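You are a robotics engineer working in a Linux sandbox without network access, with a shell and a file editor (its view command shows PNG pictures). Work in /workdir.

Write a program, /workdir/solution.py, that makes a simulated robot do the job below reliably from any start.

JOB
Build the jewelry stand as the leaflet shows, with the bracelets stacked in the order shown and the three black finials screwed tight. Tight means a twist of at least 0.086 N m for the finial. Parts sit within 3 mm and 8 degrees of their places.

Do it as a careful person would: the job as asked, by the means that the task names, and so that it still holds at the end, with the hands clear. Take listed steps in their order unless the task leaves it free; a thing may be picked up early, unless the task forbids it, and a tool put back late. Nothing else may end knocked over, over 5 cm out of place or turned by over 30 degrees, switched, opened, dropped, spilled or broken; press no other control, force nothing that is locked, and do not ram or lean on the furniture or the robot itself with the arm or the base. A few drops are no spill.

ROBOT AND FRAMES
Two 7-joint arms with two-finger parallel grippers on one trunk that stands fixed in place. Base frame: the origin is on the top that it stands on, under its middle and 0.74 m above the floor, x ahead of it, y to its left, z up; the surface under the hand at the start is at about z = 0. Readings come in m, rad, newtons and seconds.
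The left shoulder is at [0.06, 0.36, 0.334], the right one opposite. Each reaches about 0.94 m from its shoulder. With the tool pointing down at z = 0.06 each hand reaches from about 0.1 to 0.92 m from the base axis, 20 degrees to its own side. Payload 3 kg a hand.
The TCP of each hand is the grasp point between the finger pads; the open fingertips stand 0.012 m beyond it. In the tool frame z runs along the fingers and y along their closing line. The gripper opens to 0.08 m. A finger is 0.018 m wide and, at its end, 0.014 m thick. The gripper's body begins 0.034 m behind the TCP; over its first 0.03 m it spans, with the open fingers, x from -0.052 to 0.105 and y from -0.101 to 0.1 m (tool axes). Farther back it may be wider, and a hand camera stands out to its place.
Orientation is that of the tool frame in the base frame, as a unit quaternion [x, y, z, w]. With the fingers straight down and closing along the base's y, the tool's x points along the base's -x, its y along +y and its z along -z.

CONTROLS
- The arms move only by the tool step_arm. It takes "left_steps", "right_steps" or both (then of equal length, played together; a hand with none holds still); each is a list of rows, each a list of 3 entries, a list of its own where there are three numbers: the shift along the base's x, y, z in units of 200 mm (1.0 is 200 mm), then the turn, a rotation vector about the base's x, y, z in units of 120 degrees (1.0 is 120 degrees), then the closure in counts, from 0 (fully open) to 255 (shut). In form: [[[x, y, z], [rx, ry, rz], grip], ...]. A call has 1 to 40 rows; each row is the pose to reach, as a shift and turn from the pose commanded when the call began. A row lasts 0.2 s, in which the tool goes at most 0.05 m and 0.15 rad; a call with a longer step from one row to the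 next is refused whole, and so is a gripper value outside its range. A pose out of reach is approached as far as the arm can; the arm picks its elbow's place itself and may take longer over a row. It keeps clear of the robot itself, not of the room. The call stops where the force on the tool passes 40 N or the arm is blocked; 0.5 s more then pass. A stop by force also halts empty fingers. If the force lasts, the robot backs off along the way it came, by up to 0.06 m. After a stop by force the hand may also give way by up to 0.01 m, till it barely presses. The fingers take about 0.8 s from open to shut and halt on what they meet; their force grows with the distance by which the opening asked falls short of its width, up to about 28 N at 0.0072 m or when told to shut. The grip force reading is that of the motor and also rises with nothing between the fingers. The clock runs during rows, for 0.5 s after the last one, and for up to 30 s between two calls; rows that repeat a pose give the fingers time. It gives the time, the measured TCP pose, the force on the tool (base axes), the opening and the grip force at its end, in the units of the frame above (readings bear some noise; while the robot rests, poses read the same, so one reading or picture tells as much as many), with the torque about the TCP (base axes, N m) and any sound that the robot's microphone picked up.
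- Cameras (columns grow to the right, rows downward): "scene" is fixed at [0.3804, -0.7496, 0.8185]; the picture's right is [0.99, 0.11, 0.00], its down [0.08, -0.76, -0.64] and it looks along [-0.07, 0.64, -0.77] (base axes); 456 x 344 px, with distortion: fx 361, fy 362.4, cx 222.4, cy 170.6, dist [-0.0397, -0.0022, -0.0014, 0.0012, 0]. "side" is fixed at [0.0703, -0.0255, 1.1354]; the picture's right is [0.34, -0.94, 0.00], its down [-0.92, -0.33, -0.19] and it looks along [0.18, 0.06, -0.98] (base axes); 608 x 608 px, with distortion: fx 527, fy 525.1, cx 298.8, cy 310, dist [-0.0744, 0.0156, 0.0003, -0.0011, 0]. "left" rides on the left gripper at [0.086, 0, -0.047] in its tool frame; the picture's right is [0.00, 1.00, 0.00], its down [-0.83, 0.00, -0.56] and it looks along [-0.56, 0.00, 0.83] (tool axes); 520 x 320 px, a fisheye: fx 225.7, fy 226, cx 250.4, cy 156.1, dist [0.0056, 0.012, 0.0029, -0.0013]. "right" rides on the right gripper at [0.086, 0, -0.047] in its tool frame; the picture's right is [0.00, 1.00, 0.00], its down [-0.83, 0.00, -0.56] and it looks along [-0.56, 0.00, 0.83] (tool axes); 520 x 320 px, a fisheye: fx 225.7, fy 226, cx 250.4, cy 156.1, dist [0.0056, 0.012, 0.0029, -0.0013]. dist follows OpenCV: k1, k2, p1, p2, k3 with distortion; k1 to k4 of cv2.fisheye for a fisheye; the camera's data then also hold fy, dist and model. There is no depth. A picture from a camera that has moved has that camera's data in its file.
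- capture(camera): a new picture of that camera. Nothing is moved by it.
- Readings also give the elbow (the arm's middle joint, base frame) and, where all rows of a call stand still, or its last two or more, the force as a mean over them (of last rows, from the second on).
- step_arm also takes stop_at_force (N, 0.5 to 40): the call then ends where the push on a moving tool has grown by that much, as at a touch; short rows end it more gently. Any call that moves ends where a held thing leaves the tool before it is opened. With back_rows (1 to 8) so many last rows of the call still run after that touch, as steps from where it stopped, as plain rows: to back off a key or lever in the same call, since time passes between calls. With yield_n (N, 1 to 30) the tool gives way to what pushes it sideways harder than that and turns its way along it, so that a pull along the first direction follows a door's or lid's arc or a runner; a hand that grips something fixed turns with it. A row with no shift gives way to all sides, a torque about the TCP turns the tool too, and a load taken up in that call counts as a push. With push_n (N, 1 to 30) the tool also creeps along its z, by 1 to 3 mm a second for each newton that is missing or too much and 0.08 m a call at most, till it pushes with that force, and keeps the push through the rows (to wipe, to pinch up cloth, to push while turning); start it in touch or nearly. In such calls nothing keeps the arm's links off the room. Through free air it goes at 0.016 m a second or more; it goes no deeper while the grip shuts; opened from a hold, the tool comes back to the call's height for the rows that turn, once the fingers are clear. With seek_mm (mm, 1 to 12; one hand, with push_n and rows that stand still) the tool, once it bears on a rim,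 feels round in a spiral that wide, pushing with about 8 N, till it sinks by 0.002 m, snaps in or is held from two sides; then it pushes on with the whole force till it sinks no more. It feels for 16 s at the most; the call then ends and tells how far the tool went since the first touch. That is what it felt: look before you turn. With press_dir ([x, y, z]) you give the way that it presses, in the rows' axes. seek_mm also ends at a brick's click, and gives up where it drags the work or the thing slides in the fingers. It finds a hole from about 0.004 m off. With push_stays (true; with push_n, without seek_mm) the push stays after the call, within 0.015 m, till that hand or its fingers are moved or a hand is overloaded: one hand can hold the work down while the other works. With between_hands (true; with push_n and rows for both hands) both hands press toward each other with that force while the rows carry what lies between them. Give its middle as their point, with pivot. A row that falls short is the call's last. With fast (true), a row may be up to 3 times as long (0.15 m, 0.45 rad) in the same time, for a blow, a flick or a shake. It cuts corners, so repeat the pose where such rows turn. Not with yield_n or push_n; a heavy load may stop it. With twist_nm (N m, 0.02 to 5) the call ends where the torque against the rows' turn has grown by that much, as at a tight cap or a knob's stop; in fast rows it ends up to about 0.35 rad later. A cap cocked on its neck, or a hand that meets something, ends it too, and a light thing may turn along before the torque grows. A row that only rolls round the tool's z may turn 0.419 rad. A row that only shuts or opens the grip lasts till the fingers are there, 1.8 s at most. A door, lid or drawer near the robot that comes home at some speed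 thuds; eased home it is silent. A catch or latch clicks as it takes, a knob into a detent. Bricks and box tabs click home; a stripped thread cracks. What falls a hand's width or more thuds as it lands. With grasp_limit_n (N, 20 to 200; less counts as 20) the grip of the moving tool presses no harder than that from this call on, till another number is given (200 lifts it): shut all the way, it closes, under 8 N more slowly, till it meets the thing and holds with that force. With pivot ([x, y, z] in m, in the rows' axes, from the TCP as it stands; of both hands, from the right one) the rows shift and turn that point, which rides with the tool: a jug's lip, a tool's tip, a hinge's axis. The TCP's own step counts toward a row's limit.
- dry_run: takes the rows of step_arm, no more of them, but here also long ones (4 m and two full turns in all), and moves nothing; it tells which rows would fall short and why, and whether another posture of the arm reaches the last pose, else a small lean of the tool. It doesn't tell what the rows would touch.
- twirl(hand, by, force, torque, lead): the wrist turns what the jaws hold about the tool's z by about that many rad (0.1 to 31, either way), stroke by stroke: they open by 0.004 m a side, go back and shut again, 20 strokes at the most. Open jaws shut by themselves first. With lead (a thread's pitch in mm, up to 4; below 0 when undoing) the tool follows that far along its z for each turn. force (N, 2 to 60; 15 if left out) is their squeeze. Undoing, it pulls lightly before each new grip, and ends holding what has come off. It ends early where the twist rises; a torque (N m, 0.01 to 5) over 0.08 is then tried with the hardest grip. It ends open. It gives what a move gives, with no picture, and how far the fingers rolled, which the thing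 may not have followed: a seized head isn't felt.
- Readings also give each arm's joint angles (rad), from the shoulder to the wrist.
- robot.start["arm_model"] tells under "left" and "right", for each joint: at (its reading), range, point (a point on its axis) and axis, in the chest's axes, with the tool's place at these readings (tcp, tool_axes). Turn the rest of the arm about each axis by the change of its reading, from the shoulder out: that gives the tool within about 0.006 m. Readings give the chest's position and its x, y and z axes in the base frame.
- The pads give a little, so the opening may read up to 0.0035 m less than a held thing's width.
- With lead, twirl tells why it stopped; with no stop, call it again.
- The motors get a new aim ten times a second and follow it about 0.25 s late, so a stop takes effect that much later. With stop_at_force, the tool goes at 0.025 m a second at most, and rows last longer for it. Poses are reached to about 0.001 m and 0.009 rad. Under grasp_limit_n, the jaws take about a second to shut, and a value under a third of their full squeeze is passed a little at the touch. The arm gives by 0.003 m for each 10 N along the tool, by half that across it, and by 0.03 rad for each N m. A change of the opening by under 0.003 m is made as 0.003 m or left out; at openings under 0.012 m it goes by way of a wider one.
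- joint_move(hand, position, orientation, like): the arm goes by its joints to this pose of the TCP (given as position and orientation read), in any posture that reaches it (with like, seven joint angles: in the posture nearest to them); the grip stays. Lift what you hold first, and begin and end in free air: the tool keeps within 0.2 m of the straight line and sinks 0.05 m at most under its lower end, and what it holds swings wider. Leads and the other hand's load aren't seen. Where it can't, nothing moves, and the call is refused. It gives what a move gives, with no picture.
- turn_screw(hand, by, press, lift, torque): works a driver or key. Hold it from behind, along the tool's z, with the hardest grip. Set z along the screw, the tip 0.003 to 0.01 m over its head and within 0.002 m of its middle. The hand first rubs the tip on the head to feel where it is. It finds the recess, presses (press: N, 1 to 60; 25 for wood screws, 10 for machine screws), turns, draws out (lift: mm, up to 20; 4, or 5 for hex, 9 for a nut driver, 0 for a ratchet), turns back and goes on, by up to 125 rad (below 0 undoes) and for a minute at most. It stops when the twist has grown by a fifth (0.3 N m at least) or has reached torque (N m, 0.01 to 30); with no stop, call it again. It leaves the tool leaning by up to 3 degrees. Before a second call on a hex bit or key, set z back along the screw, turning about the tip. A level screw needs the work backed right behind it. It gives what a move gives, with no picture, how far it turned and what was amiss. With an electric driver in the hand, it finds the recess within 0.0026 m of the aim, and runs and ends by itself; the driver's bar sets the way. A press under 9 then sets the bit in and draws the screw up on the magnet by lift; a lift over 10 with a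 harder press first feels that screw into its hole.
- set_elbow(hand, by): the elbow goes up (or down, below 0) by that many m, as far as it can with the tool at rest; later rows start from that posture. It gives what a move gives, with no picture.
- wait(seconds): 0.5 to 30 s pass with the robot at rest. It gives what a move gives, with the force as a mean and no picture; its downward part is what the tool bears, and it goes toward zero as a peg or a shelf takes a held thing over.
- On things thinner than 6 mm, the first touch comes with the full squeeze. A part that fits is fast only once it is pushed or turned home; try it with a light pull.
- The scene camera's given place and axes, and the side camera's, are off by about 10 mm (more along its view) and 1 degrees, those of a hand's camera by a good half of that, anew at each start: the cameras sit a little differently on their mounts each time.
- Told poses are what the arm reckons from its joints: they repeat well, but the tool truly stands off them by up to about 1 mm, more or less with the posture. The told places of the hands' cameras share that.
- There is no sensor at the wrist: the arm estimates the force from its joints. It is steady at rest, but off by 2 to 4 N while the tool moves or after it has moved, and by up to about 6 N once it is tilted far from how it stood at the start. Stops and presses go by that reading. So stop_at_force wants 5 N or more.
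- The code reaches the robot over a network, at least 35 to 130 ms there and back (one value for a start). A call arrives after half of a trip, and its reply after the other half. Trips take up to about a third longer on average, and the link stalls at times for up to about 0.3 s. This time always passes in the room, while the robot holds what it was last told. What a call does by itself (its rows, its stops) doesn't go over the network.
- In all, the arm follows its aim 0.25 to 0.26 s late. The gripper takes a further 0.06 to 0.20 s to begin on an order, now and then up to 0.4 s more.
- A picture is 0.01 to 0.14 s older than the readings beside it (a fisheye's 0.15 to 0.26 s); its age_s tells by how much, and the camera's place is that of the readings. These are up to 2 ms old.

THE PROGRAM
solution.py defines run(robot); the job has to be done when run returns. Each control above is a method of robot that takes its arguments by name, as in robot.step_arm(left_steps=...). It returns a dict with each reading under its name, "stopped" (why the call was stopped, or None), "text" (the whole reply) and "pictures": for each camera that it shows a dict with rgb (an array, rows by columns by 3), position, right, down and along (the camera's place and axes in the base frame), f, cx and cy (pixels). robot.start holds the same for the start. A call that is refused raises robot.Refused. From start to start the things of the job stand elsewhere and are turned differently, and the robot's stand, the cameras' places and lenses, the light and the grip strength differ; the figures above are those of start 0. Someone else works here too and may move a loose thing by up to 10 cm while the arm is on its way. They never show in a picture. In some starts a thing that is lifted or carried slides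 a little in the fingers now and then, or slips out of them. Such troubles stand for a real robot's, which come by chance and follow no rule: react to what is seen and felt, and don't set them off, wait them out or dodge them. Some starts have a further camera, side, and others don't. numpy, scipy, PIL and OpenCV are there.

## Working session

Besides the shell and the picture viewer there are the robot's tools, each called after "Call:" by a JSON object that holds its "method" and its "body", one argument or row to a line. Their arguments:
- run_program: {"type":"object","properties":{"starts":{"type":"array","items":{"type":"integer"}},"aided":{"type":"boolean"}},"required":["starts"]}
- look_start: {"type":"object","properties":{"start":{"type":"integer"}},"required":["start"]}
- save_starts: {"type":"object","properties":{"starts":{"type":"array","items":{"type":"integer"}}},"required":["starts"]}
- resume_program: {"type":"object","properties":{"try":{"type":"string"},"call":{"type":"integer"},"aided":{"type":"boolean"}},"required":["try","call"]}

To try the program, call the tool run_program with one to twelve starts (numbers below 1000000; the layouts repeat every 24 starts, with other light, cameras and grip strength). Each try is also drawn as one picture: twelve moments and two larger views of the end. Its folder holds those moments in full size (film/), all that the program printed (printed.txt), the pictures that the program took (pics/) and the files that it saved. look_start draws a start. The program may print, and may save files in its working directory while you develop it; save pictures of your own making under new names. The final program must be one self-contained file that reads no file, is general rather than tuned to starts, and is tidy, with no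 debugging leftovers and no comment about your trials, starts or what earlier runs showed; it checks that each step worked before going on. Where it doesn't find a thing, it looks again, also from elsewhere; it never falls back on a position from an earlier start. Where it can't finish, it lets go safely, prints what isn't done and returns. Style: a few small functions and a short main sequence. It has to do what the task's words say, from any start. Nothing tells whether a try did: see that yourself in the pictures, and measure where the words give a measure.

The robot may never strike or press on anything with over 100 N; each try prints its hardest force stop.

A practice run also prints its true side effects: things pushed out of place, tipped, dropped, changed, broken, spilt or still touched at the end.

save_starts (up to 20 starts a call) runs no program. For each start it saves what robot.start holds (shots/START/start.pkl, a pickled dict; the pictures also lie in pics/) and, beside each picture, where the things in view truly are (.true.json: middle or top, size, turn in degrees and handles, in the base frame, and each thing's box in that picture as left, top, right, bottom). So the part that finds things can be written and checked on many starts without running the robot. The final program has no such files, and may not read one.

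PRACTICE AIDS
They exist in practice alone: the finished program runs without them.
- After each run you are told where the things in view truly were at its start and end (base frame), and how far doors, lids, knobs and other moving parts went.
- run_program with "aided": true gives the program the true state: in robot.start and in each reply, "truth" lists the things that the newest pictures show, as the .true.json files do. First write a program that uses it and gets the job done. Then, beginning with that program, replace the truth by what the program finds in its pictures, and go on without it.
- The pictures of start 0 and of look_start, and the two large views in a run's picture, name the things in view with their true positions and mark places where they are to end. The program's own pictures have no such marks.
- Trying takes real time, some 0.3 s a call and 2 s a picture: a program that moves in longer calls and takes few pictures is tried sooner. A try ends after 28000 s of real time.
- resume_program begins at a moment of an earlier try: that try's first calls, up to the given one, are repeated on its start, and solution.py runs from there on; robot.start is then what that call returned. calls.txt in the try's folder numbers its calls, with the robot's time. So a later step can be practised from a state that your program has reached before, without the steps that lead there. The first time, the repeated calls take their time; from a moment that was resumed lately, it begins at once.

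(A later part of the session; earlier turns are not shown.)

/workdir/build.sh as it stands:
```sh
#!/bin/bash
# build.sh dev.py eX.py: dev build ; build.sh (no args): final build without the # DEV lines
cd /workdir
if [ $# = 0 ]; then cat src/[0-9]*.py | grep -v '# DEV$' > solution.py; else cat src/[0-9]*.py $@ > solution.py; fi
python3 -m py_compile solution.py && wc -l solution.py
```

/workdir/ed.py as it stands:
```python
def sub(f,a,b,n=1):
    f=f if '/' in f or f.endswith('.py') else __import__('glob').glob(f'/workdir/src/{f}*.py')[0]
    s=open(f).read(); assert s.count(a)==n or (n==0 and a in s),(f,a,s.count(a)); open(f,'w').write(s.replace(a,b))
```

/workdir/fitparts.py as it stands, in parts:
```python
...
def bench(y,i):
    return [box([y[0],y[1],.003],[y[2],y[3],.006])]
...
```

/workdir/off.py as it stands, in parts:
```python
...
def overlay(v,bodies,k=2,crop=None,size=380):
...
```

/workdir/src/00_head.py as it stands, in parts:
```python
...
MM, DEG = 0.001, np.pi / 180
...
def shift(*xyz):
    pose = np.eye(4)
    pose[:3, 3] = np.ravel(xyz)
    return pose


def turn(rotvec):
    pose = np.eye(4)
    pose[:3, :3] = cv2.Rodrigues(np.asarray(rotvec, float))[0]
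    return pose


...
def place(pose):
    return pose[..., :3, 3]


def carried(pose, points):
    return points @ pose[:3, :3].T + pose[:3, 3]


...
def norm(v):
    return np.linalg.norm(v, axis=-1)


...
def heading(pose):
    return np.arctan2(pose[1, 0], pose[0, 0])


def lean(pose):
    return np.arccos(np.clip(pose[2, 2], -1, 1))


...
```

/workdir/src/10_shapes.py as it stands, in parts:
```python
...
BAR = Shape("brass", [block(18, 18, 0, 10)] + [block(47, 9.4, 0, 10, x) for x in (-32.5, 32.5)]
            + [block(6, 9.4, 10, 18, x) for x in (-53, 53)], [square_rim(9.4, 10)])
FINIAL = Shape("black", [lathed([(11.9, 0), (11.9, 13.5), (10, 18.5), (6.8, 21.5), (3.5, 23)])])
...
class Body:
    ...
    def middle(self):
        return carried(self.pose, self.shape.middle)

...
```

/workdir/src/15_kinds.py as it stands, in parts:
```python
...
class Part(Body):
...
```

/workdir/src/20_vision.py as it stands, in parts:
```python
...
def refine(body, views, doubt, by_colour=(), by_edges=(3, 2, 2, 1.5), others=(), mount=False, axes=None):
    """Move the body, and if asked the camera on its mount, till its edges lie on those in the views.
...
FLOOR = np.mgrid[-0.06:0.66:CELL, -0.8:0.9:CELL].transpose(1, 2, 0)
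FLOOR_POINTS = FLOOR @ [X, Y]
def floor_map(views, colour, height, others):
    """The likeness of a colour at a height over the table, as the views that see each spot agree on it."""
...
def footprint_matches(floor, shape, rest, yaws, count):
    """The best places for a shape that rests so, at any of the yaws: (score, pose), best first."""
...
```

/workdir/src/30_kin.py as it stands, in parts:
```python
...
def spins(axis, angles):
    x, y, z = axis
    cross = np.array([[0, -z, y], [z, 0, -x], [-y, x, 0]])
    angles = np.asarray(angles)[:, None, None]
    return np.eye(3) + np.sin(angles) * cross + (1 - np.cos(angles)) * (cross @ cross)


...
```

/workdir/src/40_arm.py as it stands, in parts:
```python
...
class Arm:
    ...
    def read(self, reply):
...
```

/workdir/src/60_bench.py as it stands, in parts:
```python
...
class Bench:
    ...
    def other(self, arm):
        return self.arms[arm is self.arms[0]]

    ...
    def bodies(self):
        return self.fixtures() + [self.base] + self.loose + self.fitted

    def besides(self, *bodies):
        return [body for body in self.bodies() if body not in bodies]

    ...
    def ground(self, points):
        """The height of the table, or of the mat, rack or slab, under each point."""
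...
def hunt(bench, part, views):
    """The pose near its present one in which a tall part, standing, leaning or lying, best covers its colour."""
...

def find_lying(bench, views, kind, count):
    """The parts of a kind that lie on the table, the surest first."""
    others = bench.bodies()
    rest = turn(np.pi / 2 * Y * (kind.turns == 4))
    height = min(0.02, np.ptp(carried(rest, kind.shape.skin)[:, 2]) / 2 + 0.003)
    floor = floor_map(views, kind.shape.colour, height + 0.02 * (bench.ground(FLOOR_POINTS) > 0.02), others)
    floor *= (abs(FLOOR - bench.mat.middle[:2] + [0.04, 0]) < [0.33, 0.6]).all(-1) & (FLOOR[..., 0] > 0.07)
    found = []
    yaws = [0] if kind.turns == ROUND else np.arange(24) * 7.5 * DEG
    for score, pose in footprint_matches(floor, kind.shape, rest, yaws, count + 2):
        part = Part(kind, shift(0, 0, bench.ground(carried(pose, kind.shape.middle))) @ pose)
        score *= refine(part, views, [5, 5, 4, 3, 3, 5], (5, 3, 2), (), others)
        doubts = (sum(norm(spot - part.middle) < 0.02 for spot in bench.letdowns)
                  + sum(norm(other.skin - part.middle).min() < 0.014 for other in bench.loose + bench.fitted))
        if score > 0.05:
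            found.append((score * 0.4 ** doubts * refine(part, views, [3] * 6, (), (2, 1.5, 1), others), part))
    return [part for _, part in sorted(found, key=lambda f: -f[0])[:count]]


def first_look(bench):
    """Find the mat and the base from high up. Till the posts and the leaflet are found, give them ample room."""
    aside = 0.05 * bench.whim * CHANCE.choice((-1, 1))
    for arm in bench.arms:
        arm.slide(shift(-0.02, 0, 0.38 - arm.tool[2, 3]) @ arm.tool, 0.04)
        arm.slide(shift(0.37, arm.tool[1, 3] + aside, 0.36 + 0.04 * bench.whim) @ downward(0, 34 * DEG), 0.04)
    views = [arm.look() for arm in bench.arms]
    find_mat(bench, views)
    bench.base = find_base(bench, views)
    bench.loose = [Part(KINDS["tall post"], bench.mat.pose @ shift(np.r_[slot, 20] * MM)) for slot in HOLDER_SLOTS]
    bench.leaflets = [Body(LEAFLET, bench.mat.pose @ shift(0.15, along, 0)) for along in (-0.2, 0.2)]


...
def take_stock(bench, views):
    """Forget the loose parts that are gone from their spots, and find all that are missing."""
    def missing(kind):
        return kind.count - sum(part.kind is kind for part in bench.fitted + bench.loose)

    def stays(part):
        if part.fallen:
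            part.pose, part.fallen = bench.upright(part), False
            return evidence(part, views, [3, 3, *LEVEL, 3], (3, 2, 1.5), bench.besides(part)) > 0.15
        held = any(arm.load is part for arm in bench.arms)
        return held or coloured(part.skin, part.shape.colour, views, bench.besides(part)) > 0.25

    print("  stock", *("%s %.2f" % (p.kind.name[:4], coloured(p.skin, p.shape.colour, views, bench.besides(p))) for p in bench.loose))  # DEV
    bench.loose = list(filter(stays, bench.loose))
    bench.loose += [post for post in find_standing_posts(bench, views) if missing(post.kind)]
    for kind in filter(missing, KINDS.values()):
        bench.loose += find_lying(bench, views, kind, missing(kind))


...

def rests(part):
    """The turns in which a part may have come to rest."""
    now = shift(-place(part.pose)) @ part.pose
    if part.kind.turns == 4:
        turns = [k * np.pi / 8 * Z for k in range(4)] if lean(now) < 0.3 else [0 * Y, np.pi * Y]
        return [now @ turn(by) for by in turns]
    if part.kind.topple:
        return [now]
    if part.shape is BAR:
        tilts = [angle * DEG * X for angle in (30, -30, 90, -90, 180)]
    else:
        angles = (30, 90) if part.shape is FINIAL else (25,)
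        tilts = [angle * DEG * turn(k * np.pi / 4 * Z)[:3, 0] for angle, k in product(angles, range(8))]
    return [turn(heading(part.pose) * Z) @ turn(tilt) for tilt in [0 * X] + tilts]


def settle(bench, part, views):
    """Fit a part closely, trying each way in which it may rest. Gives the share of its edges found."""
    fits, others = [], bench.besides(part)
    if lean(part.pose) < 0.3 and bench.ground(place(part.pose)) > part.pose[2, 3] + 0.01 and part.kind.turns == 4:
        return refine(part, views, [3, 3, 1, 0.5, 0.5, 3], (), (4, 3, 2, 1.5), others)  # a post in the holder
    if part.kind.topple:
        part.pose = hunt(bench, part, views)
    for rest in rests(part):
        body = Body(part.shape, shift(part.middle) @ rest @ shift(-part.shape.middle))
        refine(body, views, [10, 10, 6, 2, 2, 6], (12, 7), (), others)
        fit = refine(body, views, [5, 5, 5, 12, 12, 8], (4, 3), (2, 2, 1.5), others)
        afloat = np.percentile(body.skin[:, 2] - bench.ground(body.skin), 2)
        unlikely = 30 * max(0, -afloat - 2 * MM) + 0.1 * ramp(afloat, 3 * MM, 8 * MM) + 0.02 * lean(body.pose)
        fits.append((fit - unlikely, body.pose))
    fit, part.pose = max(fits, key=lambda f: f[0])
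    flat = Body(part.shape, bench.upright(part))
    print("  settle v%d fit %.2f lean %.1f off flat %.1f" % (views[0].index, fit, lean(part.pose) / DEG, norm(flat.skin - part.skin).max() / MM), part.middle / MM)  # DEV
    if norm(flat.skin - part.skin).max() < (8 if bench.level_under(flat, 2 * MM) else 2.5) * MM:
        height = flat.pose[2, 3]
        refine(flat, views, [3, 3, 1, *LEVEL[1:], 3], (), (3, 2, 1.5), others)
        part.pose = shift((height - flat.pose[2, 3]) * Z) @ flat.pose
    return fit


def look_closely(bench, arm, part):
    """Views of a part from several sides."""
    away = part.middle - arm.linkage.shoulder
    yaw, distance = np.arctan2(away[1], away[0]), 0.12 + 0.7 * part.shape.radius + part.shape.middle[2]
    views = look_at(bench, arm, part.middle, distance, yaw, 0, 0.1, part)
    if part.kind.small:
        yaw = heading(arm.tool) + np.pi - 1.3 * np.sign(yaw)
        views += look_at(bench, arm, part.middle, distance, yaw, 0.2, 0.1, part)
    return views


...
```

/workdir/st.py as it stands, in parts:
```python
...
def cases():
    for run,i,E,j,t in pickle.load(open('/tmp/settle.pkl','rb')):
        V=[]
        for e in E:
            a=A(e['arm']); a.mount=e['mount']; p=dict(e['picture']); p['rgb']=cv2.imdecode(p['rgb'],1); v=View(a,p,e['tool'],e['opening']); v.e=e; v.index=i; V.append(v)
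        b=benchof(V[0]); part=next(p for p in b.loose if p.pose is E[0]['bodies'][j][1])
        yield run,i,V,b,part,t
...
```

```bash
cd /workdir && cat src/30_kin.py src/40_arm.py src/50_room.py; cat dev.py e3.py e5.py
```

```text
# ------------------------------------------------------------------ the arm's joints

UPPER_ARM, FOREARM = np.array([0.0825, 0, 0.316]), np.array([-0.0825, 0, 0.384])
WRIST_OFFSET, TOOL_LENGTH = 0.088, 0.207


def spins(axis, angles):
    x, y, z = axis
    cross = np.array([[0, -z, y], [z, 0, -x], [-y, x, 0]])
    angles = np.asarray(angles)[:, None, None]
    return np.eye(3) + np.sin(angles) * cross + (1 - np.cos(angles)) * (cross @ cross)


def twist(postures):
    """How far the upper arm or the forearm is turned about its length."""
    return abs(postures[..., [2, 4]]).max(-1)


class Linkage:
    """Forward and inverse kinematics of one arm, for many postures at once."""

    def __init__(self, model, chest):
        self.shoulder = np.add(model["point"][0], chest)
        self.low, self.high = np.transpose(model["range"])
        self.mirror = np.sign(model["axis"][0][2])
        self.signs = np.where(np.arange(7) % 2, 1, self.mirror)

    def frames(self, postures):
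        """Each joint's axes and origin, and the tool's pose."""
        angles, axes = np.atleast_2d(postures) * self.signs, [np.eye(3)]
        for i in range(7):
            axes.append(axes[-1] @ spins(Y if i % 2 else Z, angles[:, i]))
        elbow = self.shoulder + axes[3] @ UPPER_ARM
        wrist = elbow + axes[4] @ FOREARM
        flange = wrist - WRIST_OFFSET * axes[6][..., 0]
        tools = np.tile(np.eye(4), (len(angles), 1, 1))
        tools[:, :3, :3], tools[:, :3, 3] = axes[7], flange + TOOL_LENGTH * axes[7][..., 2]
        return axes[1:], [self.shoulder + 0 * elbow] * 3 + [elbow, wrist, wrist, flange], tools

    def slack(self, postures):
        """The least distance of any joint from its limit."""
        return np.minimum(postures - self.low, self.high - postures).min(-1)

    def postures(self, tool):
        """Postures within the joints' ranges that put the tool at this pose."""
        q7 = np.tile(np.linspace(self.low[6], self.high[6], 130) * self.mirror, 2)
        r6 = tool[:3, :3] @ spins(Z, -q7)
        reach = place(tool) - TOOL_LENGTH * tool[:3, 2] + WRIST_OFFSET * r6[..., 0] - self.shoulder
        a, b = norm(UPPER_ARM), norm(FOREARM)
        x, y, z = np.einsum("nij,ni->jn", r6, reach)
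        with np.errstate(invalid="ignore"):
            q4 = (np.arccos((norm(reach) ** 2 - a * a - b * b) / (2 * a * b))
                  + np.arccos(UPPER_ARM @ FOREARM / (a * b)))
            seen = spins(Y, -q4) @ UPPER_ARM + FOREARM
            q6 = np.repeat([1, -1], 130) * np.arccos(seen[:, 2] / np.hypot(x, z)) - np.arctan2(x, z)
        q5 = np.arctan2(0, seen[:, 0]) - np.arctan2(y, np.cos(q6) * x + np.sin(q6) * z)
        r3 = r6 @ spins(Y, -q6) @ spins(Z, -q5) @ spins(Y, -q4)
        q = np.c_[np.arctan2(r3[:, 1, 2], r3[:, 0, 2]), np.arccos(np.clip(r3[:, 2, 2], -1, 1)),
                  np.arctan2(r3[:, 2, 1], -r3[:, 2, 0]), q4, q5, q6, q7]
        q = np.r_[q, q * [1, -1, 1, 1, 1, 1, 1] + [np.pi, 0, np.pi, 0, 0, 0, 0]] * self.signs
        q = self.low + (q - self.low) % (2 * np.pi)
        return q[self.slack(q) > 0]

    def followed(self, posture, tool, count=6):
        """The postures passed while the tool goes straight to a pose with the least joint motion."""
        passed = [posture]
        for left in [*range(count, 0, -1), 1]:
            axes, origins, now = self.frames(passed[-1])
            about = np.array([axes[i][0, :, 1 if i % 2 else 2] for i in range(7)]) * self.signs[:, None]
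            jacobian = np.c_[np.cross(about, place(now) - np.concatenate(origins)), about].T
            step = np.linalg.solve(jacobian @ jacobian.T + 1e-5 * np.eye(6), step_between(now[0], tool) / left)
            passed.append(passed[-1] + jacobian.T @ step)
        return np.array(passed)


# ------------------------------------------------------------------ one arm

WIDE = 0.08
# The hand as boxes in the tool's frame (mm): low and high x, y and z.
HAND_BOXES = [(-24, 24, -103, 103, -45, -33.5), (-33, 33, -105, 105, -104, -42), (-54, -30, -19, 19, -84, -42.5),
              (30, 85, -12, 12, -99, -62), (76, 106, -20, 20, -75, -47), (85, 116, -20, 20, -87, -59),
              (-45, 45, -45, 45, -160, -96), (-72, -20, -72, 72, -155, -118), (-8, 8, -97, 97, -125, -104)]
FINGER_BOXES = [(-9, 9, 0, 14, -8, 12), (-10.5, 10.5, 0, 21, -20, -5), (-11, 11, 0, 27, -36, -18)]
# The links as balls: the joint that they ride on, their middle and their radius (mm).
LINK_BALLS = [(1, 0, 60, 0, 75), (1, 0, -60, 0, 75), (1, 0, 0, 110, 75), (1, 0, 0, 210, 70),
              (3, 0, 50, 0, 72), (3, 0, -50, 0, 72), (3, -82, 0, 100, 70), (3, -82, 0, 190, 75), (3, -82, 0, 280, 90),
              (4, 0, 55, 0, 62), (4, 0, -55, 0, 62), (6, 0, 0, -35, 58), (6, 0, 0, 40, 55)]
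HAND_BALLS = [(6, 0, y, 140, 55) for y in (-70, 0, 70)] + [(6, 90, 0, 140, 45), (6, 0, 0, 190, 60)]
BALLS = LINK_BALLS + HAND_BALLS


def hand_boxes(opening):
    """The hand's boxes as low and high corners."""
    hand, finger = (np.reshape(boxes, (-1, 3, 2)).transpose(0, 2, 1) * MM for boxes in (HAND_BOXES, FINGER_BOXES))
    finger = finger + opening / 2 * Y
    return np.sort(np.r_[hand, finger, finger * [1, -1, 1]], axis=1)


def hand_corners(opening):
    return hand_boxes(opening)[:, list(product((0, 1), repeat=3)), range(3)].reshape(-1, 3)


class Arm:
    """The controls and readings of one arm, and what it holds."""

    def __init__(self, robot, name):
        self.robot, self.name = robot, name
        self.linkage = Linkage(robot.start["arm_model"][name], robot.start["chest position"])
        self.closure, self.load, self.well_held = 0, None, False
        self.gripped = self.hold = None  # the load's pose in the hand, as it was gripped and as last seen
        self.read(robot.start)
        self.hover = self.tool
        eye = np.eye(4)
        eye[:3] = np.transpose([robot.start["pictures"][name][key] for key in ("right", "down", "along", "position")])
        self.mount = inv(self.tool) @ eye

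    def read(self, reply):
        self.tool = shift(reply[f"{self.name}_position"])
        self.tool[:3, :3] = Rotation.from_quat(reply[f"{self.name}_orientation"]).as_matrix()
        self.joints = np.array(reply[f"{self.name}_joint angles"])
        self.force = np.array(reply[f"{self.name}_ft_force"])
        self.opening = reply[f"{self.name}_gripper_width"]
        if self.load:
            self.load.pose = self.tool @ self.hold

    def call(self, control, **arguments):
        try:
            reply = getattr(self.robot, control)(**arguments)
        except self.robot.Refused as refusal:
            raise Refusal(f"{control} was refused: {refusal}")
        self.read(reply)
        if self.load and self.opening < 0.4 * self.load.kind.width * MM:
            lost, self.load = self.load, None
            lost.pose, lost.fallen = shift((MAT_TOP * MM - lost.skin[:, 2].min()) * Z) @ lost.pose, True
            raise Trouble(f"the {lost.kind.name} slipped out of the fingers")
        return reply

    def steps(self, steps, openings=None, **options):
        rows = []
        for i, step in enumerate(steps):
            if openings:
                self.closure = int(np.clip(255 * (1 - openings[i] / WIDE), 0, 255))
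            rows.append([(step[:3] / 0.2).tolist(), (step[3:] / (120 * DEG)).tolist(), self.closure])
        return self.call("step_arm", **{f"{self.name}_steps": rows}, **options)

    def slide(self, tool, pace=0.02, **options):
        """Go straight to a pose, by so many metres a row."""
        step = step_between(self.tool, tool)
        count = min(40, int(max(norm(step[:3]) / pace, norm(step[3:]) / 0.12)) + 1)
        return self.steps([step * (i + 1) / count for i in range(count)], **options)

    def swing(self, posture):
        tool = self.linkage.frames(posture)[2][0]
        self.call("joint_move", hand=self.name, position=place(tool).tolist(), like=posture.tolist(),
                  orientation=Rotation.from_matrix(tool[:3, :3]).as_quat().tolist())

    def is_at(self, tool):
        return norm(place(tool - self.tool)) < 6 * MM and norm(turn_between(self.tool, tool)) < 2 * DEG

    def grip(self, opening):
        self.steps([np.zeros(6)], [opening])

    def look(self):
        self.call("wait", seconds=0.5)
        return View(self, self.robot.capture(camera=self.name)["pictures"][self.name], self.tool, self.opening)

    def balls(self, postures, table):
        """The middles of the balls in each posture, and their radii."""
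        axes, origins, _ = self.linkage.frames(postures)
        middles = [origins[joint] + axes[joint] @ np.multiply(middle, MM) for joint, *middle, _ in table]
        return np.stack(middles, axis=1), np.array(table)[:, 4] * MM


# ------------------------------------------------------------------ keeping clear

FAR, RULED_OUT = 0.03, (np.inf, None)
GUARDS = 0.021, 0.036  # how far the robot keeps a hand from the near and from the far side of its body


def cheapest(options, price, near_enough=0.05):
    """Of (cost, option) pairs, the one that costs least once price has added to it or ruled it out."""
    best = np.inf, None
    for cost, option in sorted(options, key=lambda pair: pair[0]):
        if cost > best[0] - near_enough:
            break
        extra, result = price(option)
        if cost + extra < best[0]:
            best = cost + extra, result
    return best


class Room:
    """The free space round one arm, and the ways through it."""

    def __init__(self, bench, arm, without=None, parked=False):
        self.bench, self.arm, self.refused = bench, arm, []
        standing = bench.besides(without, *(hand.load for hand in bench.arms))
        self.tree = cKDTree(np.concatenate([body.skin for body in standing]))
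        self.points = self.tree.data.T.copy()
        self.guards = np.zeros(self.tree.n)
        self.guards[:len(FEET.skin)] = np.where(abs(FEET.skin - arm.linkage.shoulder)[:, 1] < 0.5, *GUARDS)
        other = bench.other(arm)
        (self.middles,), self.radii = other.balls(bench.parking(other) if parked else other.joints, BALLS)

    def hand_gap(self, tool, opening, touching_down=False):
        """The hand's distance from all things and, unless it is touching down, from the ground."""
        boxes, corners = hand_boxes(opening), carried(tool, hand_corners(opening))
        height = (corners[:, 2] - self.bench.ground(corners)).min()
        if height < MM:
            return -FAR
        near = np.all([(row > low - FAR) & (row < high + FAR)
                       for row, low, high in zip(self.points, corners.min(0), corners.max(0))], axis=0)
        points = np.float32(tool[:3, :3].T @ (np.c_[self.points[:, near], self.middles.T] - tool[:3, 3:]))
        outside = (np.maximum(low - points, points - high) for low, high in np.float32(boxes[..., None]))
        apart = np.min([np.sqrt((by.clip(0) ** 2).sum(0)) + by.max(0).clip(max=0) for by in outside], axis=0)
        gap = (apart - np.r_[self.guards[near], self.radii]).min()
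        return min(gap, FAR, FAR if touching_down else height)

    def body_gap(self, body):
        return min(FAR, self.tree.query(body.skin, distance_upper_bound=FAR)[0].min())

    def link_gaps(self, postures):
        middles, radii = self.arm.balls(postures, BALLS)
        links, hand = slice(4, len(LINK_BALLS)), slice(len(LINK_BALLS), None)
        to_things = self.tree.query(middles[:, links], distance_upper_bound=0.1 + FAR)[0] - radii[links]
        to_other = norm(middles[:, :, None] - self.middles) - self.radii - radii[:, None]
        to_itself = norm(middles[:, hand, None] - middles[:, None, :4]) - radii[:4] - radii[hand, None] + 0.02
        return np.min([to_things.min(1), to_other.min((1, 2)), to_itself.min((1, 2))], axis=0).clip(max=FAR)

    def gap(self, posture):
        """The least distance of the arm and its load from anything."""
        arm, tool = self.arm, self.arm.linkage.frames(posture)[2][0]
        gap = min(self.hand_gap(tool, arm.opening), self.link_gaps(posture)[0])
        if arm.load:
            load = Body(arm.load.shape, tool @ arm.hold)
            gap = min(gap, self.body_gap(load), load.skin[:, 2].min() - MAT_TOP * MM)
        return gap

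    def posture_for(self, tool, onward=None):
        """(strain, posture) for a pose from which the tool can go straight on to another."""
        linkage = self.arm.linkage
        postures = linkage.postures(tool)
        postures = postures[(linkage.slack(postures) > 0.04) & (twist(postures) < 1.2)]
        if len(postures):
            gaps = self.link_gaps(postures)
            strain = (postures[:, [2, 4]] ** 2).sum(1) + ramp(linkage.slack(postures), 0.3, 0) ** 2 + 1 - gaps / FAR
            for i in [i for i in np.argsort(strain) if gaps[i] > 10 * MM][:6:2]:
                passed = postures[[i]] if onward is None else linkage.followed(postures[i], onward, 3)
                if linkage.slack(passed).min() > 0.03 and self.link_gaps(passed).min() > 5 * MM:
                    return strain[i], postures[i]
        return RULED_OUT

    def passable(self, start, end, margin):
        """Whether the joints can turn evenly from one posture to another."""
        coarse = self.arm.linkage.frames(np.linspace(start, end, 9))[2]
        ends = place(coarse[[0, -1]])
        if (any(norm(np.r_[start, end] - leg) < 0.05 for leg in self.refused)
                or place(coarse)[:, 2].min() < ends[:, 2].min() - 0.03
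                or norm(place(coarse) - np.linspace(*ends, 9)).max() > 0.16):
            return False
        length = norm(np.diff(place(coarse), axis=0)).sum() + 0.12 * abs(np.diff(coarse[:, :3, :3], axis=0)).max(
            (1, 2)).sum()
        share, at_first = 0, min(margin, self.gap(start) - MM)
        while share < 1:
            gap = self.gap(start + share * (end - start))
            if gap < min(15 * MM, at_first + 0.1 * length * share, margin + 0.1 * length * (1 - share)):
                return False
            share += max(0.8 * gap, 4 * MM) / (length + 1e-6)
        return True

    def stops(self, posture):
        """Postures to pass through that hold the tool higher than this one does."""
        linkage = self.arm.linkage
        tool = linkage.frames(posture)[2][0]
        out = unit((place(tool) - linkage.shoulder) * [1, 1, 0])
        raised = [linkage.followed(posture, shift(up * Z + by * out) @ tool)[-1]
                  for up, by in product((0.06, 0.15, 0.27), (0, 0.07, 0.15, -0.12))]
        high = [np.array([side, back, 0, bend, 0, np.pi - bend - back, posture[6]])
                for side, (back, bend) in product((0, 0.6), ((-0.5, 2.3), (-0.3, 1.8)))]
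        return [q for q in raised + high if linkage.slack(q) > 0.03 and self.gap(q) > 15 * MM]

    def way_out(self, posture, margin):
        """Postures that lead by small steps from a tight spot up into free air, untwisting the arm."""
        linkage, stops = self.arm.linkage, [posture]
        for step in CHANCE.normal([0, 0, 0.03, 0, 0, 0], [0.03, 0.03, 0.02, 0.12, 0.12, 0.2], (150, 6)):
            tool = linkage.frames(stops[-1])[2][0]
            untwisted = stops[-1] * (1 - 0.3 * CHANCE.random() * np.isin(range(7), (2, 4)))
            onward = linkage.followed(untwisted, nudged(tool, step), 2)[-1]
            if (tool[2, 3] < 0.42 and linkage.slack(onward) > 0.04 and twist(onward) < max(1.2, twist(stops[-1]))
                    and self.gap(onward) > margin / 0.7 and self.passable(stops[-1], onward, margin)):
                stops.append(onward)
        return stops[1:]

    def chain(self, stops, margin):
        """The shortest clear chain of these postures from the second to the first, if there is one."""
        lengths, clear = norm(stops[:, None] - stops) + 0.3, set()
        while True:
            onward, chain = dijkstra(lengths, indices=0, return_predecessors=True)[1], [1]
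            if onward[1] < 0:
                return None
            while chain[-1]:
                a, b = chain[-1], onward[chain[-1]]
                if (a, b) not in clear and not self.passable(stops[a], stops[b], margin):
                    lengths[a, b] = lengths[b, a] = np.inf
                    break
                clear.add((a, b))
                chain.append(b)
            else:
                return stops[chain[1:]]

    def route(self, goal):
        start = self.arm.joints
        stops, margin = [goal, start], max(0, 0.7 * min(self.gap(start), self.gap(goal)) - MM)
        for more in (lambda _: [], self.stops, *[lambda posture: self.way_out(posture, margin)] * 5):
            stops += more(start) + more(goal)
            chain = self.chain(np.array(stops), margin)
            if chain is not None:
                return chain
        raise Trouble(f"the {self.arm.name} arm has no clear way")

    def go(self, posture):
        """Turn the joints evenly to a posture, or else lead the tool the same way. Tells whether either can be done."""
        arm, linkage, led = self.arm, self.arm.linkage, self.arm.joints[None]
        way = linkage.frames(np.linspace(arm.joints, posture, int(5 * abs(posture - arm.joints).max()) + 2))[2][1:]
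        try:
            arm.swing(posture)
        except Refusal:
            for tool in way:
                led = np.r_[led, linkage.followed(led[-1], tool, 2)[-1:]]
            print("  !! refused", arm.name, arm.joints, posture, led[-1])  # DEV
            gaps, astray = self.link_gaps(led), abs(led[-1] - posture)[3:].max() > 0.6
            if astray or linkage.slack(led[1:]).min() < 0 or gaps.min() < min(0, gaps[0]):
                return False
            for tool in way:
                if arm.slide(tool)["stopped"] or not arm.is_at(tool):
                    break
        finally:
            arm.hover = arm.tool
        if not arm.is_at(way[-1]):
            print("  !! short", step_between(arm.tool, way[-1]) / UNITS)  # DEV
            raise Trouble(f"the {arm.name} arm stopped on its way")
        return True

    def travel(self, goal):
        while goal is not None and len(self.refused) < 12:
            for posture in self.route(goal):
                if not self.go(posture):
                    self.refused.append(np.r_[self.arm.joints, posture])
                    break
            else:
                return
        raise Trouble(f"the {self.arm.name} arm cannot get there")


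# ---- dev wrapper: saves views, logs calls
import pickle,time,traceback
np.set_printoptions(precision=2,suppress=True,linewidth=170)
LOG=[]; TAG=['']; TRUTH=[None]
def _look(self):
    self.call("wait", seconds=0.5); r=self.robot.capture(camera=self.name); p=r["pictures"][self.name]
    TRUTH[0]=r.get('truth')
    q=dict(p); q['rgb']=cv2.imencode('.png',np.uint8(p['rgb']))[1]
    LOG.append(dict(arm=self.name,picture=q,tool=self.tool,opening=self.opening,mount=self.mount,tag=TAG[0],truth=r.get('truth'),hold=self.hold,mounts=[a.mount for a in B[0].arms],model=MODEL[0],load=[(B[0].loose.index(a.load),a.hold,a.gripped,0,a.hover) if a.load in B[0].loose else None for a in B[0].arms],joints=[a.joints for a in B[0].arms],bodies=[(getattr(getattr(b,'kind',0),'name','base' if b.shape is BASE else 'mat' if b.shape is MAT else 'leaflet'),b.pose,b in B[0].fitted) for b in [B[0].mat,B[0].base]+B[0].leaflets+B[0].loose+B[0].fitted if b]))
    v=View(self,p,self.tool,self.opening); v.index=len(LOG)-1
    return v
Arm.look=_look; B=[]
_init=Bench.__init__
MODEL=[0]
def _i(self,robot): MODEL[0]={k:robot.start[k] for k in('arm_model','chest position')}; _init(self,robot); B.append(self)
Bench.__init__=_i
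_call=Arm.call
def _c(self,control,**k):
    r=_call(self,control,**k); t=said(r)
    if any(w in t for w in('thud','crack','sound','heard','out of reach','left the','passed its limit','blocked','slip')): print('  ##',self.name,control,'t%.0f v%d'%(r['time_s'],len(LOG)),t)
    return r
Arm.call=_c
def wrap(main):
    def run(robot):
        t=time.time()
        try: main(robot)
        except Exception: print(traceback.format_exc())
        pickle.dump(LOG,open('views.pkl','wb')); print('real %.0f s cpu %.0f s views %d'%(time.time()-t,time.process_time(),len(LOG))); print(' '*3000)
    return run
def restore(robot):
    """rebuild the bench from STATE (see rs.py)"""
    import base64
    e=pickle.loads(base64.b64decode(STATE)); st=dict(robot.wait(seconds=0.5)); st.update(e['model'])
    st['pictures']={h:dict(right=X,down=Y,along=Z,position=X) for h in('left','right')}
    class R: pass
    r=R(); r.start=st; b=Bench(r)
    for a,m in zip(b.arms,e['mounts']): a.robot=robot; a.mount=m; a.closure=int(255*(1-min(1,a.opening/WIDE)))
    for n,pose,f in e['bodies']:
        if n=='mat': b.mat=Body(MAT,pose)
        elif n=='leaflet': b.leaflets.append(Body(LEAFLET,pose))
        elif n=='base': b.base=Body(BASE,pose)
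        else: (b.fitted if f else b.loose).append(Part(KINDS[n],pose))
    for a,l in zip(b.arms,e['load']):
        if l: a.load=b.loose[l[0]]; a.hold,a.gripped,a.pinch,a.hover=l[1:]; a.closure=255
    return b
def said(r): return ' | '.join(l for l in r['text'].split('\n') if not l.startswith(('left_','right_','time_s','chest')))[:400]
def tr(f=lambda t:True):
    T=TRUTH[0] or []; T=T if isinstance(T,list) else T['things']
    return ' '.join('%s(%d,%d,%d y%d t%d)'%(t['name'].split()[-1],*np.round(np.array(t['centre'])*1000),t['yaw'],t['tilt']) for t in T if f(t))
_fill=fill
def fill(bench,seats): TAG[0]=seats[0].kind.name; _fill(bench,seats)
run=wrap(run)
# deliberate drops
DROPS={}
_sw2=Arm.swing
def _sw(self,q):
    if self.load and self.load.kind.name in DROPS:
        f=DROPS.pop(self.load.kind.name)
        if f: _sw2(self,self.joints+f*(q-self.joints))
        print('>>> DROP',self.load.kind.name,self.load.middle/MM,'v%d'%len(LOG))
        self.steps([np.zeros(6)]*3,[min(WIDE,self.opening+.01)]*2+[0])
        print('>>> still held',self.opening)
    return _sw2(self,q)
Arm.swing=_sw
PLAN={1:dict(cone=.2,column=.3,cup=.6,**{'yellow bracelet':.7}),5:dict(cone=.6,column=.6,cup=.3,**{'red bracelet':.8}),8:dict(cone=.9,column=.8,cup=.9,**{'teal bracelet':.5}),
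 12:{'tall post':0,'bar':.5,'finial':.3},13:{'medium post':.3,'bar':.2,'finial':.6},14:{'short post':.5,'bar':.8,'finial':0},17:{'tall post':.6,'bar':0,'finial':.5},19:{'bar':.4,'finial':.8}}
@wrap
def run(robot):
    DROPS.update(PLAN[layout(robot)]); low='cone' in DROPS
    bench=Bench(robot); get_bearings(bench)
    for seats in leaflet(bench):
        n=TAG[0]=seats[0].kind.name
        if low and 'post' in n: break
        if not low and 'bracelet' in n: continue
        fill(bench,seats)
        if n=='finial': break
    print('DONE')
```

```bash
cd /workdir && cat ed.py st.py fake.py; ls runs 2>/dev/null | tail -5; ls; cat p.sh
```

```text
def sub(f,a,b,n=1):
    f=f if '/' in f or f.endswith('.py') else __import__('glob').glob(f'/workdir/src/{f}*.py')[0]
    s=open(f).read(); assert s.count(a)==n or (n==0 and a in s),(f,a,s.count(a)); open(f,'w').write(s.replace(a,b))
# st.py build | eval : settle cases with truth
from h1 import *
import os,copy
if sys.argv[1]=='build':
    out=[]
    for d in sorted(glob.glob('runs/0[123]*_start*')):
        if not os.path.exists(d+'/views.pkl') or int(d[5:8])<17: continue
        L=pickle.load(open(d+'/views.pkl','rb'))
        if not L or not L[0]['truth']: continue
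        P=[l for l in open(d+'/printed.txt') if '##' not in l]
        for k,l in enumerate(P):
            m=re.match(r'\s+settle v(\d+)',l); h=re.match(r'([a-z ]+) (left|right) \[(.*)\]',P[k-1])
            if not(m and h): continue
            i=int(m[1]); kind=KINDS[h[1]]; c=np.array(h[3].split(),float)*MM
            if kind.small: continue
            E=L[i:i+2]; j=min((j for j,b in enumerate(E[0]['bodies']) if b[0]==kind.name),key=lambda j:norm(Part(kind,E[0]['bodies'][j][1]).middle-c))
            T=[t for t in E[0]['truth'] if norm(np.array(t['centre'])-c)<.045 and t['name'].split()[-1]==kind.name.split()[-1]]
            if T and (T[0]['tilt']>10 or CHANCE.random()<.15): out.append((d[5:],i,E,j,min(T,key=lambda t:norm(np.array(t['centre'])-c))))
    pickle.dump(out,open('/tmp/settle.pkl','wb')); print(len(out))
def cases():
    for run,i,E,j,t in pickle.load(open('/tmp/settle.pkl','rb')):
        V=[]
        for e in E:
            a=A(e['arm']); a.mount=e['mount']; p=dict(e['picture']); p['rgb']=cv2.imdecode(p['rgb'],1); v=View(a,p,e['tool'],e['opening']); v.e=e; v.index=i; V.append(v)
        b=benchof(V[0]); part=next(p for p in b.loose if p.pose is E[0]['bodies'][j][1])
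        yield run,i,V,b,part,t
if sys.argv[1]=='eval':
    import io,contextlib; n=0; t0=time.time(); good=[]
    for run,i,V,b,part,t in cases():
        if len(sys.argv)>2 and sys.argv[2] not in part.kind.name: continue
        d0=norm(part.middle-t['centre'])/MM
        with contextlib.redirect_stdout(io.StringIO()): f=settle(b,part,V)
        e=norm(part.middle-t['centre'])/MM; dl=lean(part.pose)/DEG-t['tilt']; n+=1
        if t['tilt']>20 or e>3 or abs(dl)>7: print(run,i,part.kind.name,'tilt',t['tilt'],'d0 %.0f fit %.2f err %.1f lean err %.0f'%(d0,f,e,dl),'BAD'*int(e>4 or abs(dl)>8))
        else: good.append(f)
    print(n,np.percentile(good,[0,10,50]).round(2).tolist(),'%.1f s each'%((time.time()-t0)/n))
# kinematic stand-in for the robot, for planning tests
from off import *
import json
class Fake:
    class Refused(Exception): pass
    def __init__(s,n):
        s.start=pickle.load(open(f'/workdir/shots/{n}/start.pkl','rb')); s.L={h:Linkage(s.start['arm_model'][h],s.start['chest position']) for h in('left','right')}
        s.q={h:np.array(s.start[h+'_joint angles']) for h in s.L}; s.w={h:.08 for h in s.L}; s.t=0; s.n=0; s.minw=0
    def rep(s):
        r={'stopped':None,'text':''}; s.n+=1
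        for h in s.L:
            T=s.L[h].frames(s.q[h])[2][0]; r.update({h+'_position':place(T),h+'_orientation':Rotation.from_matrix(T[:3,:3]).as_quat(),h+'_joint angles':s.q[h],h+'_ft_force':[0,0,0],h+'_wrist_torque':[0,0,0],h+'_gripper_width':s.w[h]})
        return r
    def wait(s,seconds): s.t+=seconds; return s.rep()
    def capture(s,camera): return s.start
    def joint_move(s,hand,position,orientation,like): s.t+=1+1.28*abs(like-s.q[hand]).max(); s.q[hand]=np.array(like); return s.rep()
    def step_arm(s,**k):
        for h in s.L:
            T=s.L[h].frames(s.q[h])[2][0]
            for a,b,g in k.get(h+'_steps',[]):
                s.q[h]=s.L[h].followed(s.q[h],nudged(T,np.r_[np.multiply(a,.2),np.multiply(b,120*DEG)]),1)[-1]; s.w[h]=max(s.minw,.08*(1-g/255)); s.t+=.2
                if s.L[h].slack(s.q[h])<0: print('!! joint limit',h)
        s.t+=.5; return s.rep()
def truth(n):
    T={}
    for f in glob.glob(f'/workdir/shots/{n}/pics/*.true.json'):
        for t in json.load(open(f))['things']: T[(t['name'],tuple(t['centre']))]=t
    return list(T.values())
def setup(n):
    r=Fake(n); b=Bench(r); cols=list(BRACELET_ORDER)
    for t in truth(n):
        nm=t['name']; R=turn(t['yaw']*DEG*Z); c=np.array(t['centre'])
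        if nm=='marble base': b.base=Body(BASE,shift(c)@R@shift(-BASE.middle)); continue
        k=KINDS[cols.pop()+' bracelet' if nm=='resin bracelet' else nm.replace('brass ','') if 'post' in nm else nm.split()[-1]]
        if k.name=='tall post': b.mat=Body(MAT,shift(c[0]-.085,c[1]-.255,0))
        if t['tilt']>12: R=R@turn(t['tilt']*DEG*X)
        p=Part(k,shift(c)@R@shift(-k.shape.middle)); b.loose.append(p)
    b.leaflets=[Body(LEAFLET,b.mat.pose@shift(.163,[-50,22,51,-10,-5,40,50,20,-10,-50,41,128,30,0,0,-13,-70,0,10,0,-50,20,0,0][n]*MM,0))]
    for a in b.arms:
        a.slide(shift(-0.02, 0, 0.38 - a.tool[2, 3]) @ a.tool, 0.04); a.slide(shift(0.37, a.tool[1, 3], 0.36) @ downward(0, 34 * DEG), 0.04)
    return r,b
def state(run,i):
    e=pickle.load(open(f'/workdir/runs/{run}/views.pkl','rb'))[i]; r=Fake(int(run.split('start')[1])%24); r.start.update(e['model'])
    r.L={h:Linkage(r.start['arm_model'][h],r.start['chest position']) for h in r.L}
    for h,q in zip(('left','right'),e['joints']): r.q[h]=np.array(q)
    r.w[e['arm']]=e['opening']; b=Bench(r)
    for n,pose,f in e['bodies']:
        if n=='mat': b.mat=Body(MAT,pose)
        elif n=='leaflet': b.leaflets.append(Body(LEAFLET,pose))
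        elif n=='base': b.base=Body(BASE,pose)
        else: (b.fitted if f else b.loose).append(Part(KINDS[n],pose))
    for a,m,l in zip(b.arms,e['mounts'],e['load']):
        a.mount=m; a.read(r.rep()); a.hover=a.tool
        if l: a.load=b.loose[l[0]]; a.hold,a.gripped,_,a.hover=l[1:]; a.closure=255; r.minw=a.opening
    return r,b
031_start58
031_start63
031_start64
032_start51
032_start55
__pycache__
all3.sh
build.sh
cam.py
cap.py
dev.py
dims.py
e1.py
e2.py
e3.py
e4.py
e5.py
e6.py
e7.py
e8.py
e9.py
ed.py
explib.py
f1.py
f2.py
f3.py
fake.py
fin.py
fitbase.py
fitbase2.py
fithand.py
fitparts.py
good021
good027
good029
good031
h1.py
h2.py
h3.py
h4.py
h5.py
h6.py
h7.py
lay.py
lf.py
mont.py
off.py
p.sh
pics
pk.py
res.py
rf.py
rs.py
runs
s1.py
s2.py
s3.py
s4.py
s5.py
sc.py
shots
solution.py
src
st.py
start0
t.py
t1.py
t2.py
t3.py
t4.py
t5.py
t6.py
t7.py
t8.py
t9.py
tab.py
tab.txt
tab2.py
v
v.py
vis0.py
xbase.npy
xleft.npy
#!/bin/bash
# p.sh RUN [grep-pattern] ; RUN like 012 or 012_start1
if [ -d runs/$1 ]; then F=runs/$1/printed.txt; else F=$(ls runs/$1_*/printed.txt); fi
for f in $F; do echo "== $(basename $(dirname $f))"; grep -v '^ *$' $f | grep -E "${2:-.}" | tr -s ' ' | cut -c1-${3:-150}; done
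```

```bash
cd /workdir && cat > /tmp/ed1.py <<'EOF'
from ed import sub
import re
s=open('src/60_bench.py').read()
a=s.index('def find_lying'); b=s.index('def first_look')
s=s[:a]+'''def sightings(bench, views, kind, tilt):
    """(score, part) for the places where a part of this kind may rest on the table at this tilt."""
    others, rest = bench.bodies(), turn(tilt * DEG * Y)
    height = np.interp(np.ptp(carried(rest, kind.shape.skin)[:, 2]), [0, 0.034, 0.08, 0.13], [0.003, 0.02, 0.02, 0.07])
    floor = floor_map(views, kind.shape.colour, height + 0.02 * (bench.ground(FLOOR_POINTS) > 0.02), others)
    floor *= (abs(FLOOR - bench.mat.middle[:2] + [0.04, 0]) < [0.33, 0.6]).all(-1) & (FLOOR[..., 0] > 0.07)
    yaws = np.arange(48 if tilt else 24 if kind.turns == 2 else 1) * 7.5 * DEG
    for score, pose in footprint_matches(floor, kind.shape, rest, yaws, kind.count + 2):
        part = Part(kind, shift(0, 0, bench.ground(carried(pose, kind.shape.middle))) @ pose)
        score *= refine(part, views, [5, 5, 4, 3, 3, 5], (5, 3, 2), (), others)
        doubts = (sum(norm(spot - part.middle) < 0.02 for spot in bench.letdowns)
                  + sum(norm(other.skin - part.middle).min() < 0.014 for other in bench.loose + bench.fitted))
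        if score > 0.05:
            yield score * 0.4 ** doubts * refine(part, views, [3] * 6, (), (2, 1.5, 1), others), part


def find_loose(bench, views, kind):
    """The parts of a kind that stand or lie on the table, the surest first."""
    found, seen = [], [pair for tilt in {0, kind.topple} for pair in sightings(bench, views, kind, tilt)]
    print("  seen", kind.name, *("%.2f %s %.0f;" % (s, (p.middle / MM).round(), lean(p.pose) / DEG) for s, p in seen))  # DEV
    for _, part in sorted(seen, key=lambda pair: -pair[0]):
        if all(norm(part.middle - other.middle) > 0.9 * kind.width * MM for other in found):
            found.append(part)
    return found


'''+s[b:]
a=s.index('def rests'); b=s.index('        refine(body, views, [10, 10, 6, 2, 2, 6]')
s=s[:a]+'''def rests(part):
    """The poses in which a part may have come to rest about where it seems to be."""
    now = shift(-place(part.pose)) @ part.pose
    if part.kind.turns == 4:
        turns = [now @ turn(by) for by in (np.outer(range(4), np.pi / 8 * Z) if lean(now) < 0.3 else (0 * Y, np.pi * Y))]
    else:
        angles = (30, 90, 180) if part.shape is BAR else (30, 90) if part.shape is FINIAL else [part.kind.topple or 25]
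        axes = (X, -X) if part.shape is BAR else spins(Z, np.arange(8) * np.pi / 4)[..., 0]
        tilts = [0 * X] + [angle * DEG * axis for angle, axis in product(angles, axes)]
        turns = [turn(heading(now) * Z) @ turn(tilt) for tilt in tilts]
    return [shift(part.middle) @ rest @ shift(-part.shape.middle) for rest in turns]


def settle(bench, part, views):
    """Fit a part closely, trying each way in which it may rest. Gives the share of its edges found."""
    fits, others, guesses = [], bench.besides(part), rests(part)
    if lean(part.pose) < 0.3 and bench.ground(place(part.pose)) > part.pose[2, 3] + 0.01 and part.kind.turns == 4:
        return refine(part, views, [3, 3, 1, 0.5, 0.5, 3], (), (4, 3, 2, 1.5), others)  # a post in the holder
    if part.kind.topple:
        hunted = Part(part.kind, hunt(bench, part, views))
        guesses += rests(hunted) if part.kind.turns == 4 else [hunted.pose]
    for body in (Body(part.shape, guess) for guess in guesses):
'''+s[b:]
open('src/60_bench.py','w').write(s)
sub('60','bench.loose += find_lying(bench, views, kind, missing(kind))','bench.loose += find_loose(bench, views, kind)[:missing(kind)]')
sub('60','''    if part.kind.small:
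        yaw = heading''','''    if part.kind.small or bench.whim:
        yaw = heading''')
EOF
python3 /tmp/ed1.py 2>&1 || (cp /tmp/ed1.py ./ed1.py && python3 ed1.py && rm ed1.py); ./build.sh dev.py e3.py; cat off.py h1.py | head -60; time python3 st.py eval
```

```text
1921 solution.py
import glob,pickle,time,sys
exec(''.join(open(f).read() for f in sorted(glob.glob('/workdir/src/[0-8]*.py'))))
from mont import mont
np.set_printoptions(precision=1,suppress=True,linewidth=170)
class A:
    def __init__(s,n): s.name=n; s.mount=np.array([[0,-.827,-.5622,.0858],[1,0,0,0],[0,-.5622,.827,-.0472],[0,0,0,1]])
def oldviews(run,arms):
    V=[]
    for p in pickle.load(open(f'/workdir/runs/{run}/shots.pkl','rb')):
        h=p['cam']
        if h not in arms: continue
        T=shift(p['read'][h+'_position']); T[:3,:3]=Rotation.from_quat(p['read'][h+'_orientation']).as_matrix()
        V.append(View(arms[h],p,T,p['read'][h+'_gripper_width']))
    return V
def overlay(v,bodies,k=2,crop=None,size=380):
    im=cv2.resize(np.uint8(v.picture['rgb']),None,fx=k,fy=k,interpolation=cv2.INTER_CUBIC)
    for b in bodies:
        P=carried(b.pose,b.shape.edges_seen(carried(inv(b.pose),place(v.eye)),False)[0]); P=P[v.sees(P)]
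        for u in ((v.pixels(P)+.5)*k-.5).round().astype(int): im[u[1]:u[1]+1+k//5,u[0]:u[0]+1+k//5]=(0,0,255) if k<3 else (0,255,255)
    if crop is not None:
        uv=v.pixels(crop.skin).clip([0,0],[520,320]); c=(uv.min(0)+uv.max(0))*k/2; r=int((np.ptp(uv,axis=0).max()/2+10)*k)
        im=cv2.resize(cv2.getRectSubPix(im,(2*r,2*r),tuple(map(float,c))),(size,size),interpolation=cv2.INTER_AREA)
    return im
def load(run):
    LOG=pickle.load(open(glob.glob(f'/workdir/runs/{run}/views.pkl')[0],'rb')); arms={h:A(h) for h in('left','right')}; V=[]
    for e in LOG: arms[e['arm']].mount=e['mount']
    for i,e in enumerate(LOG):
        p=dict(e['picture']); p['rgb']=cv2.imdecode(p['rgb'],1); v=View(arms[e['arm']],p,e['tool'],e['opening']); v.tag=e['tag']; v.truth=e['truth']; v.e=e; v.index=i; V.append(v)
    return V
def benchof(v):
    b=Bench.__new__(Bench); b.loose=[]; b.fitted=[]; b.leaflets=[]; b.letdowns=[]
    for n,pose,f in v.e['bodies']:
        if n=='mat': b.mat=Body(MAT,pose)
        elif n=='leaflet': b.leaflets.append(Body(LEAFLET,pose))
        elif n=='base': b.base=Body(BASE,pose)
        else: (b.fitted if f else b.loose).append(Part(KINDS[n],pose))
    return b
# truth vs planned / fitted hold
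from off import *
import re
def things(v):
    T=v.truth or []; return T if isinstance(T,list) else T['things']
def truth_near(v,p,r=.03):
    T=[t for t in things(v) if norm(np.array(t['centre'])-p.middle)<r and p.kind.name.split()[-1][:3] in t['name'].replace('dish','cup')]
    return min(T,key=lambda t:norm(np.array(t['centre'])-p.middle)) if T else None
def cases(run):
    V=load(run); out=[]
    L=open(f'runs/{run}/printed.txt').read().split('\n')
    for k,l in enumerate(L):
        m=re.match(r'\s+hold v(\d+)',l)
        if not m: continue
        i=int(m[1]); two='carrier' in L[k+1]; vs=V[i:i+1+two]; e=vs[0].e
        ld=e['load'][e['arm']=='right']; b=benchof(vs[0]); part=b.loose[ld[0]]
        nxt=V[i+len(vs)].e['load'][e['arm']=='right'] if i+len(vs)<len(V) else None
        out.append(dict(run=run,i=i,views=vs,part=part,hold=ld[1],gripped=ld[2],first='gripped' in L[k-1],after=nxt and nxt[1],truth=truth_near(vs[0],part),line=l,bench=b))
    return out
if __name__=='__main__':
    for run in sys.argv[2:]:
        for c in cases(run):
            if not re.search(sys.argv[1],c['part'].kind.name) or not c['truth'] or c['after'] is None: continue
023_start1 81 cup tilt 27 d0 8 fit 0.82 err 1.3 lean err -0 
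023_start1 89 cup tilt 27 d0 8 fit 0.79 err 1.2 lean err -0 
023_start1 97 cup tilt 27 d0 9 fit 0.83 err 1.0 lean err -0 
023_start1 105 cup tilt 27 d0 9 fit 0.85 err 0.7 lean err -0 
023_start13 63 medium post tilt 89 d0 8 fit 0.56 err 3.2 lean err -0 
023_start5 64 column tilt 90 d0 20 fit 0.73 err 0.9 lean err 1 
023_start5 69 column tilt 90 d0 33 fit 0.81 err 1.2 lean err 0 
023_start5 81 cup tilt 180 d0 2 fit 0.64 err 0.7 lean err -180 BAD
029_start6 55 red bracelet tilt 0 d0 1 fit 0.51 err 3.7 lean err 0 
032_start55 28 cone tilt 103 d0 28 fit 0.64 err 1.3 lean err 1 
032_start55 79 cone tilt 44 d0 14 fit 0.77 err 0.6 lean err -0 
032_start55 88 cone tilt 103 d0 27 fit 0.68 err 28.4 lean err -103 BAD
032_start55 102 cone tilt 103 d0 26 fit 0.77 err 2.0 lean err 1 
032_start55 113 cone tilt 103 d0 9 fit 0.73 err 1.5 lean err 0 
032_start55 118 cone tilt 103 d0 38 fit 0.66 err 0.9 lean err 1 
032_start55 126 cone tilt 103 d0 24 fit 0.72 err 1.3 lean err 2 
032_start55 131 cone tilt 103 d0 18 fit 0.69 err 0.6 lean err -0 
032_start55 139 cone tilt 103 d0 29 fit 0.65 err 0.7 lean err 2 
032_start55 147 cone tilt 103 d0 29 fit 0.71 err 0.7 lean err 3 
74 [0.51, 0.62, 0.79] 2.2 s each
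real	2m46.653s
user	3m20.811s
sys	0m2.223s
```

```bash
cd /workdir && cat > t10.py <<'EOF'
import sys; sys.argv=['x','none']
from st import *
for run,i,V,b,part,t in cases():
    if run=='032_start55' and i==88:
        print(t['centre'],part.middle,[(p.kind.name,p.middle*1000,lean(p.pose)/DEG) for p in b.loose+b.fitted if p.kind.name=='cone'])
        print(settle(b,part,V),part.middle*1000)
        ims=[overlay(v,[part],2) for v in V]
        cv2.imwrite('/tmp/a.png',np.vstack(ims)[...,::-1])
EOF
python3 t10.py
```

```text
[0.344, 0.121, 0.034] [0.3 0.1 0.1] [('cone', array([331.2, 115.6,  56.8]), np.float64(10.567822543905615)), ('cone', array([314.6, -36.7,  52.5]), np.float64(0.1477792369020906))]
  settle v88 fit 0.76 lean 103.6 off flat 63.0 [343.4 121.   34.6]
0.7568589286145453 [343.4 121.   34.6]
```

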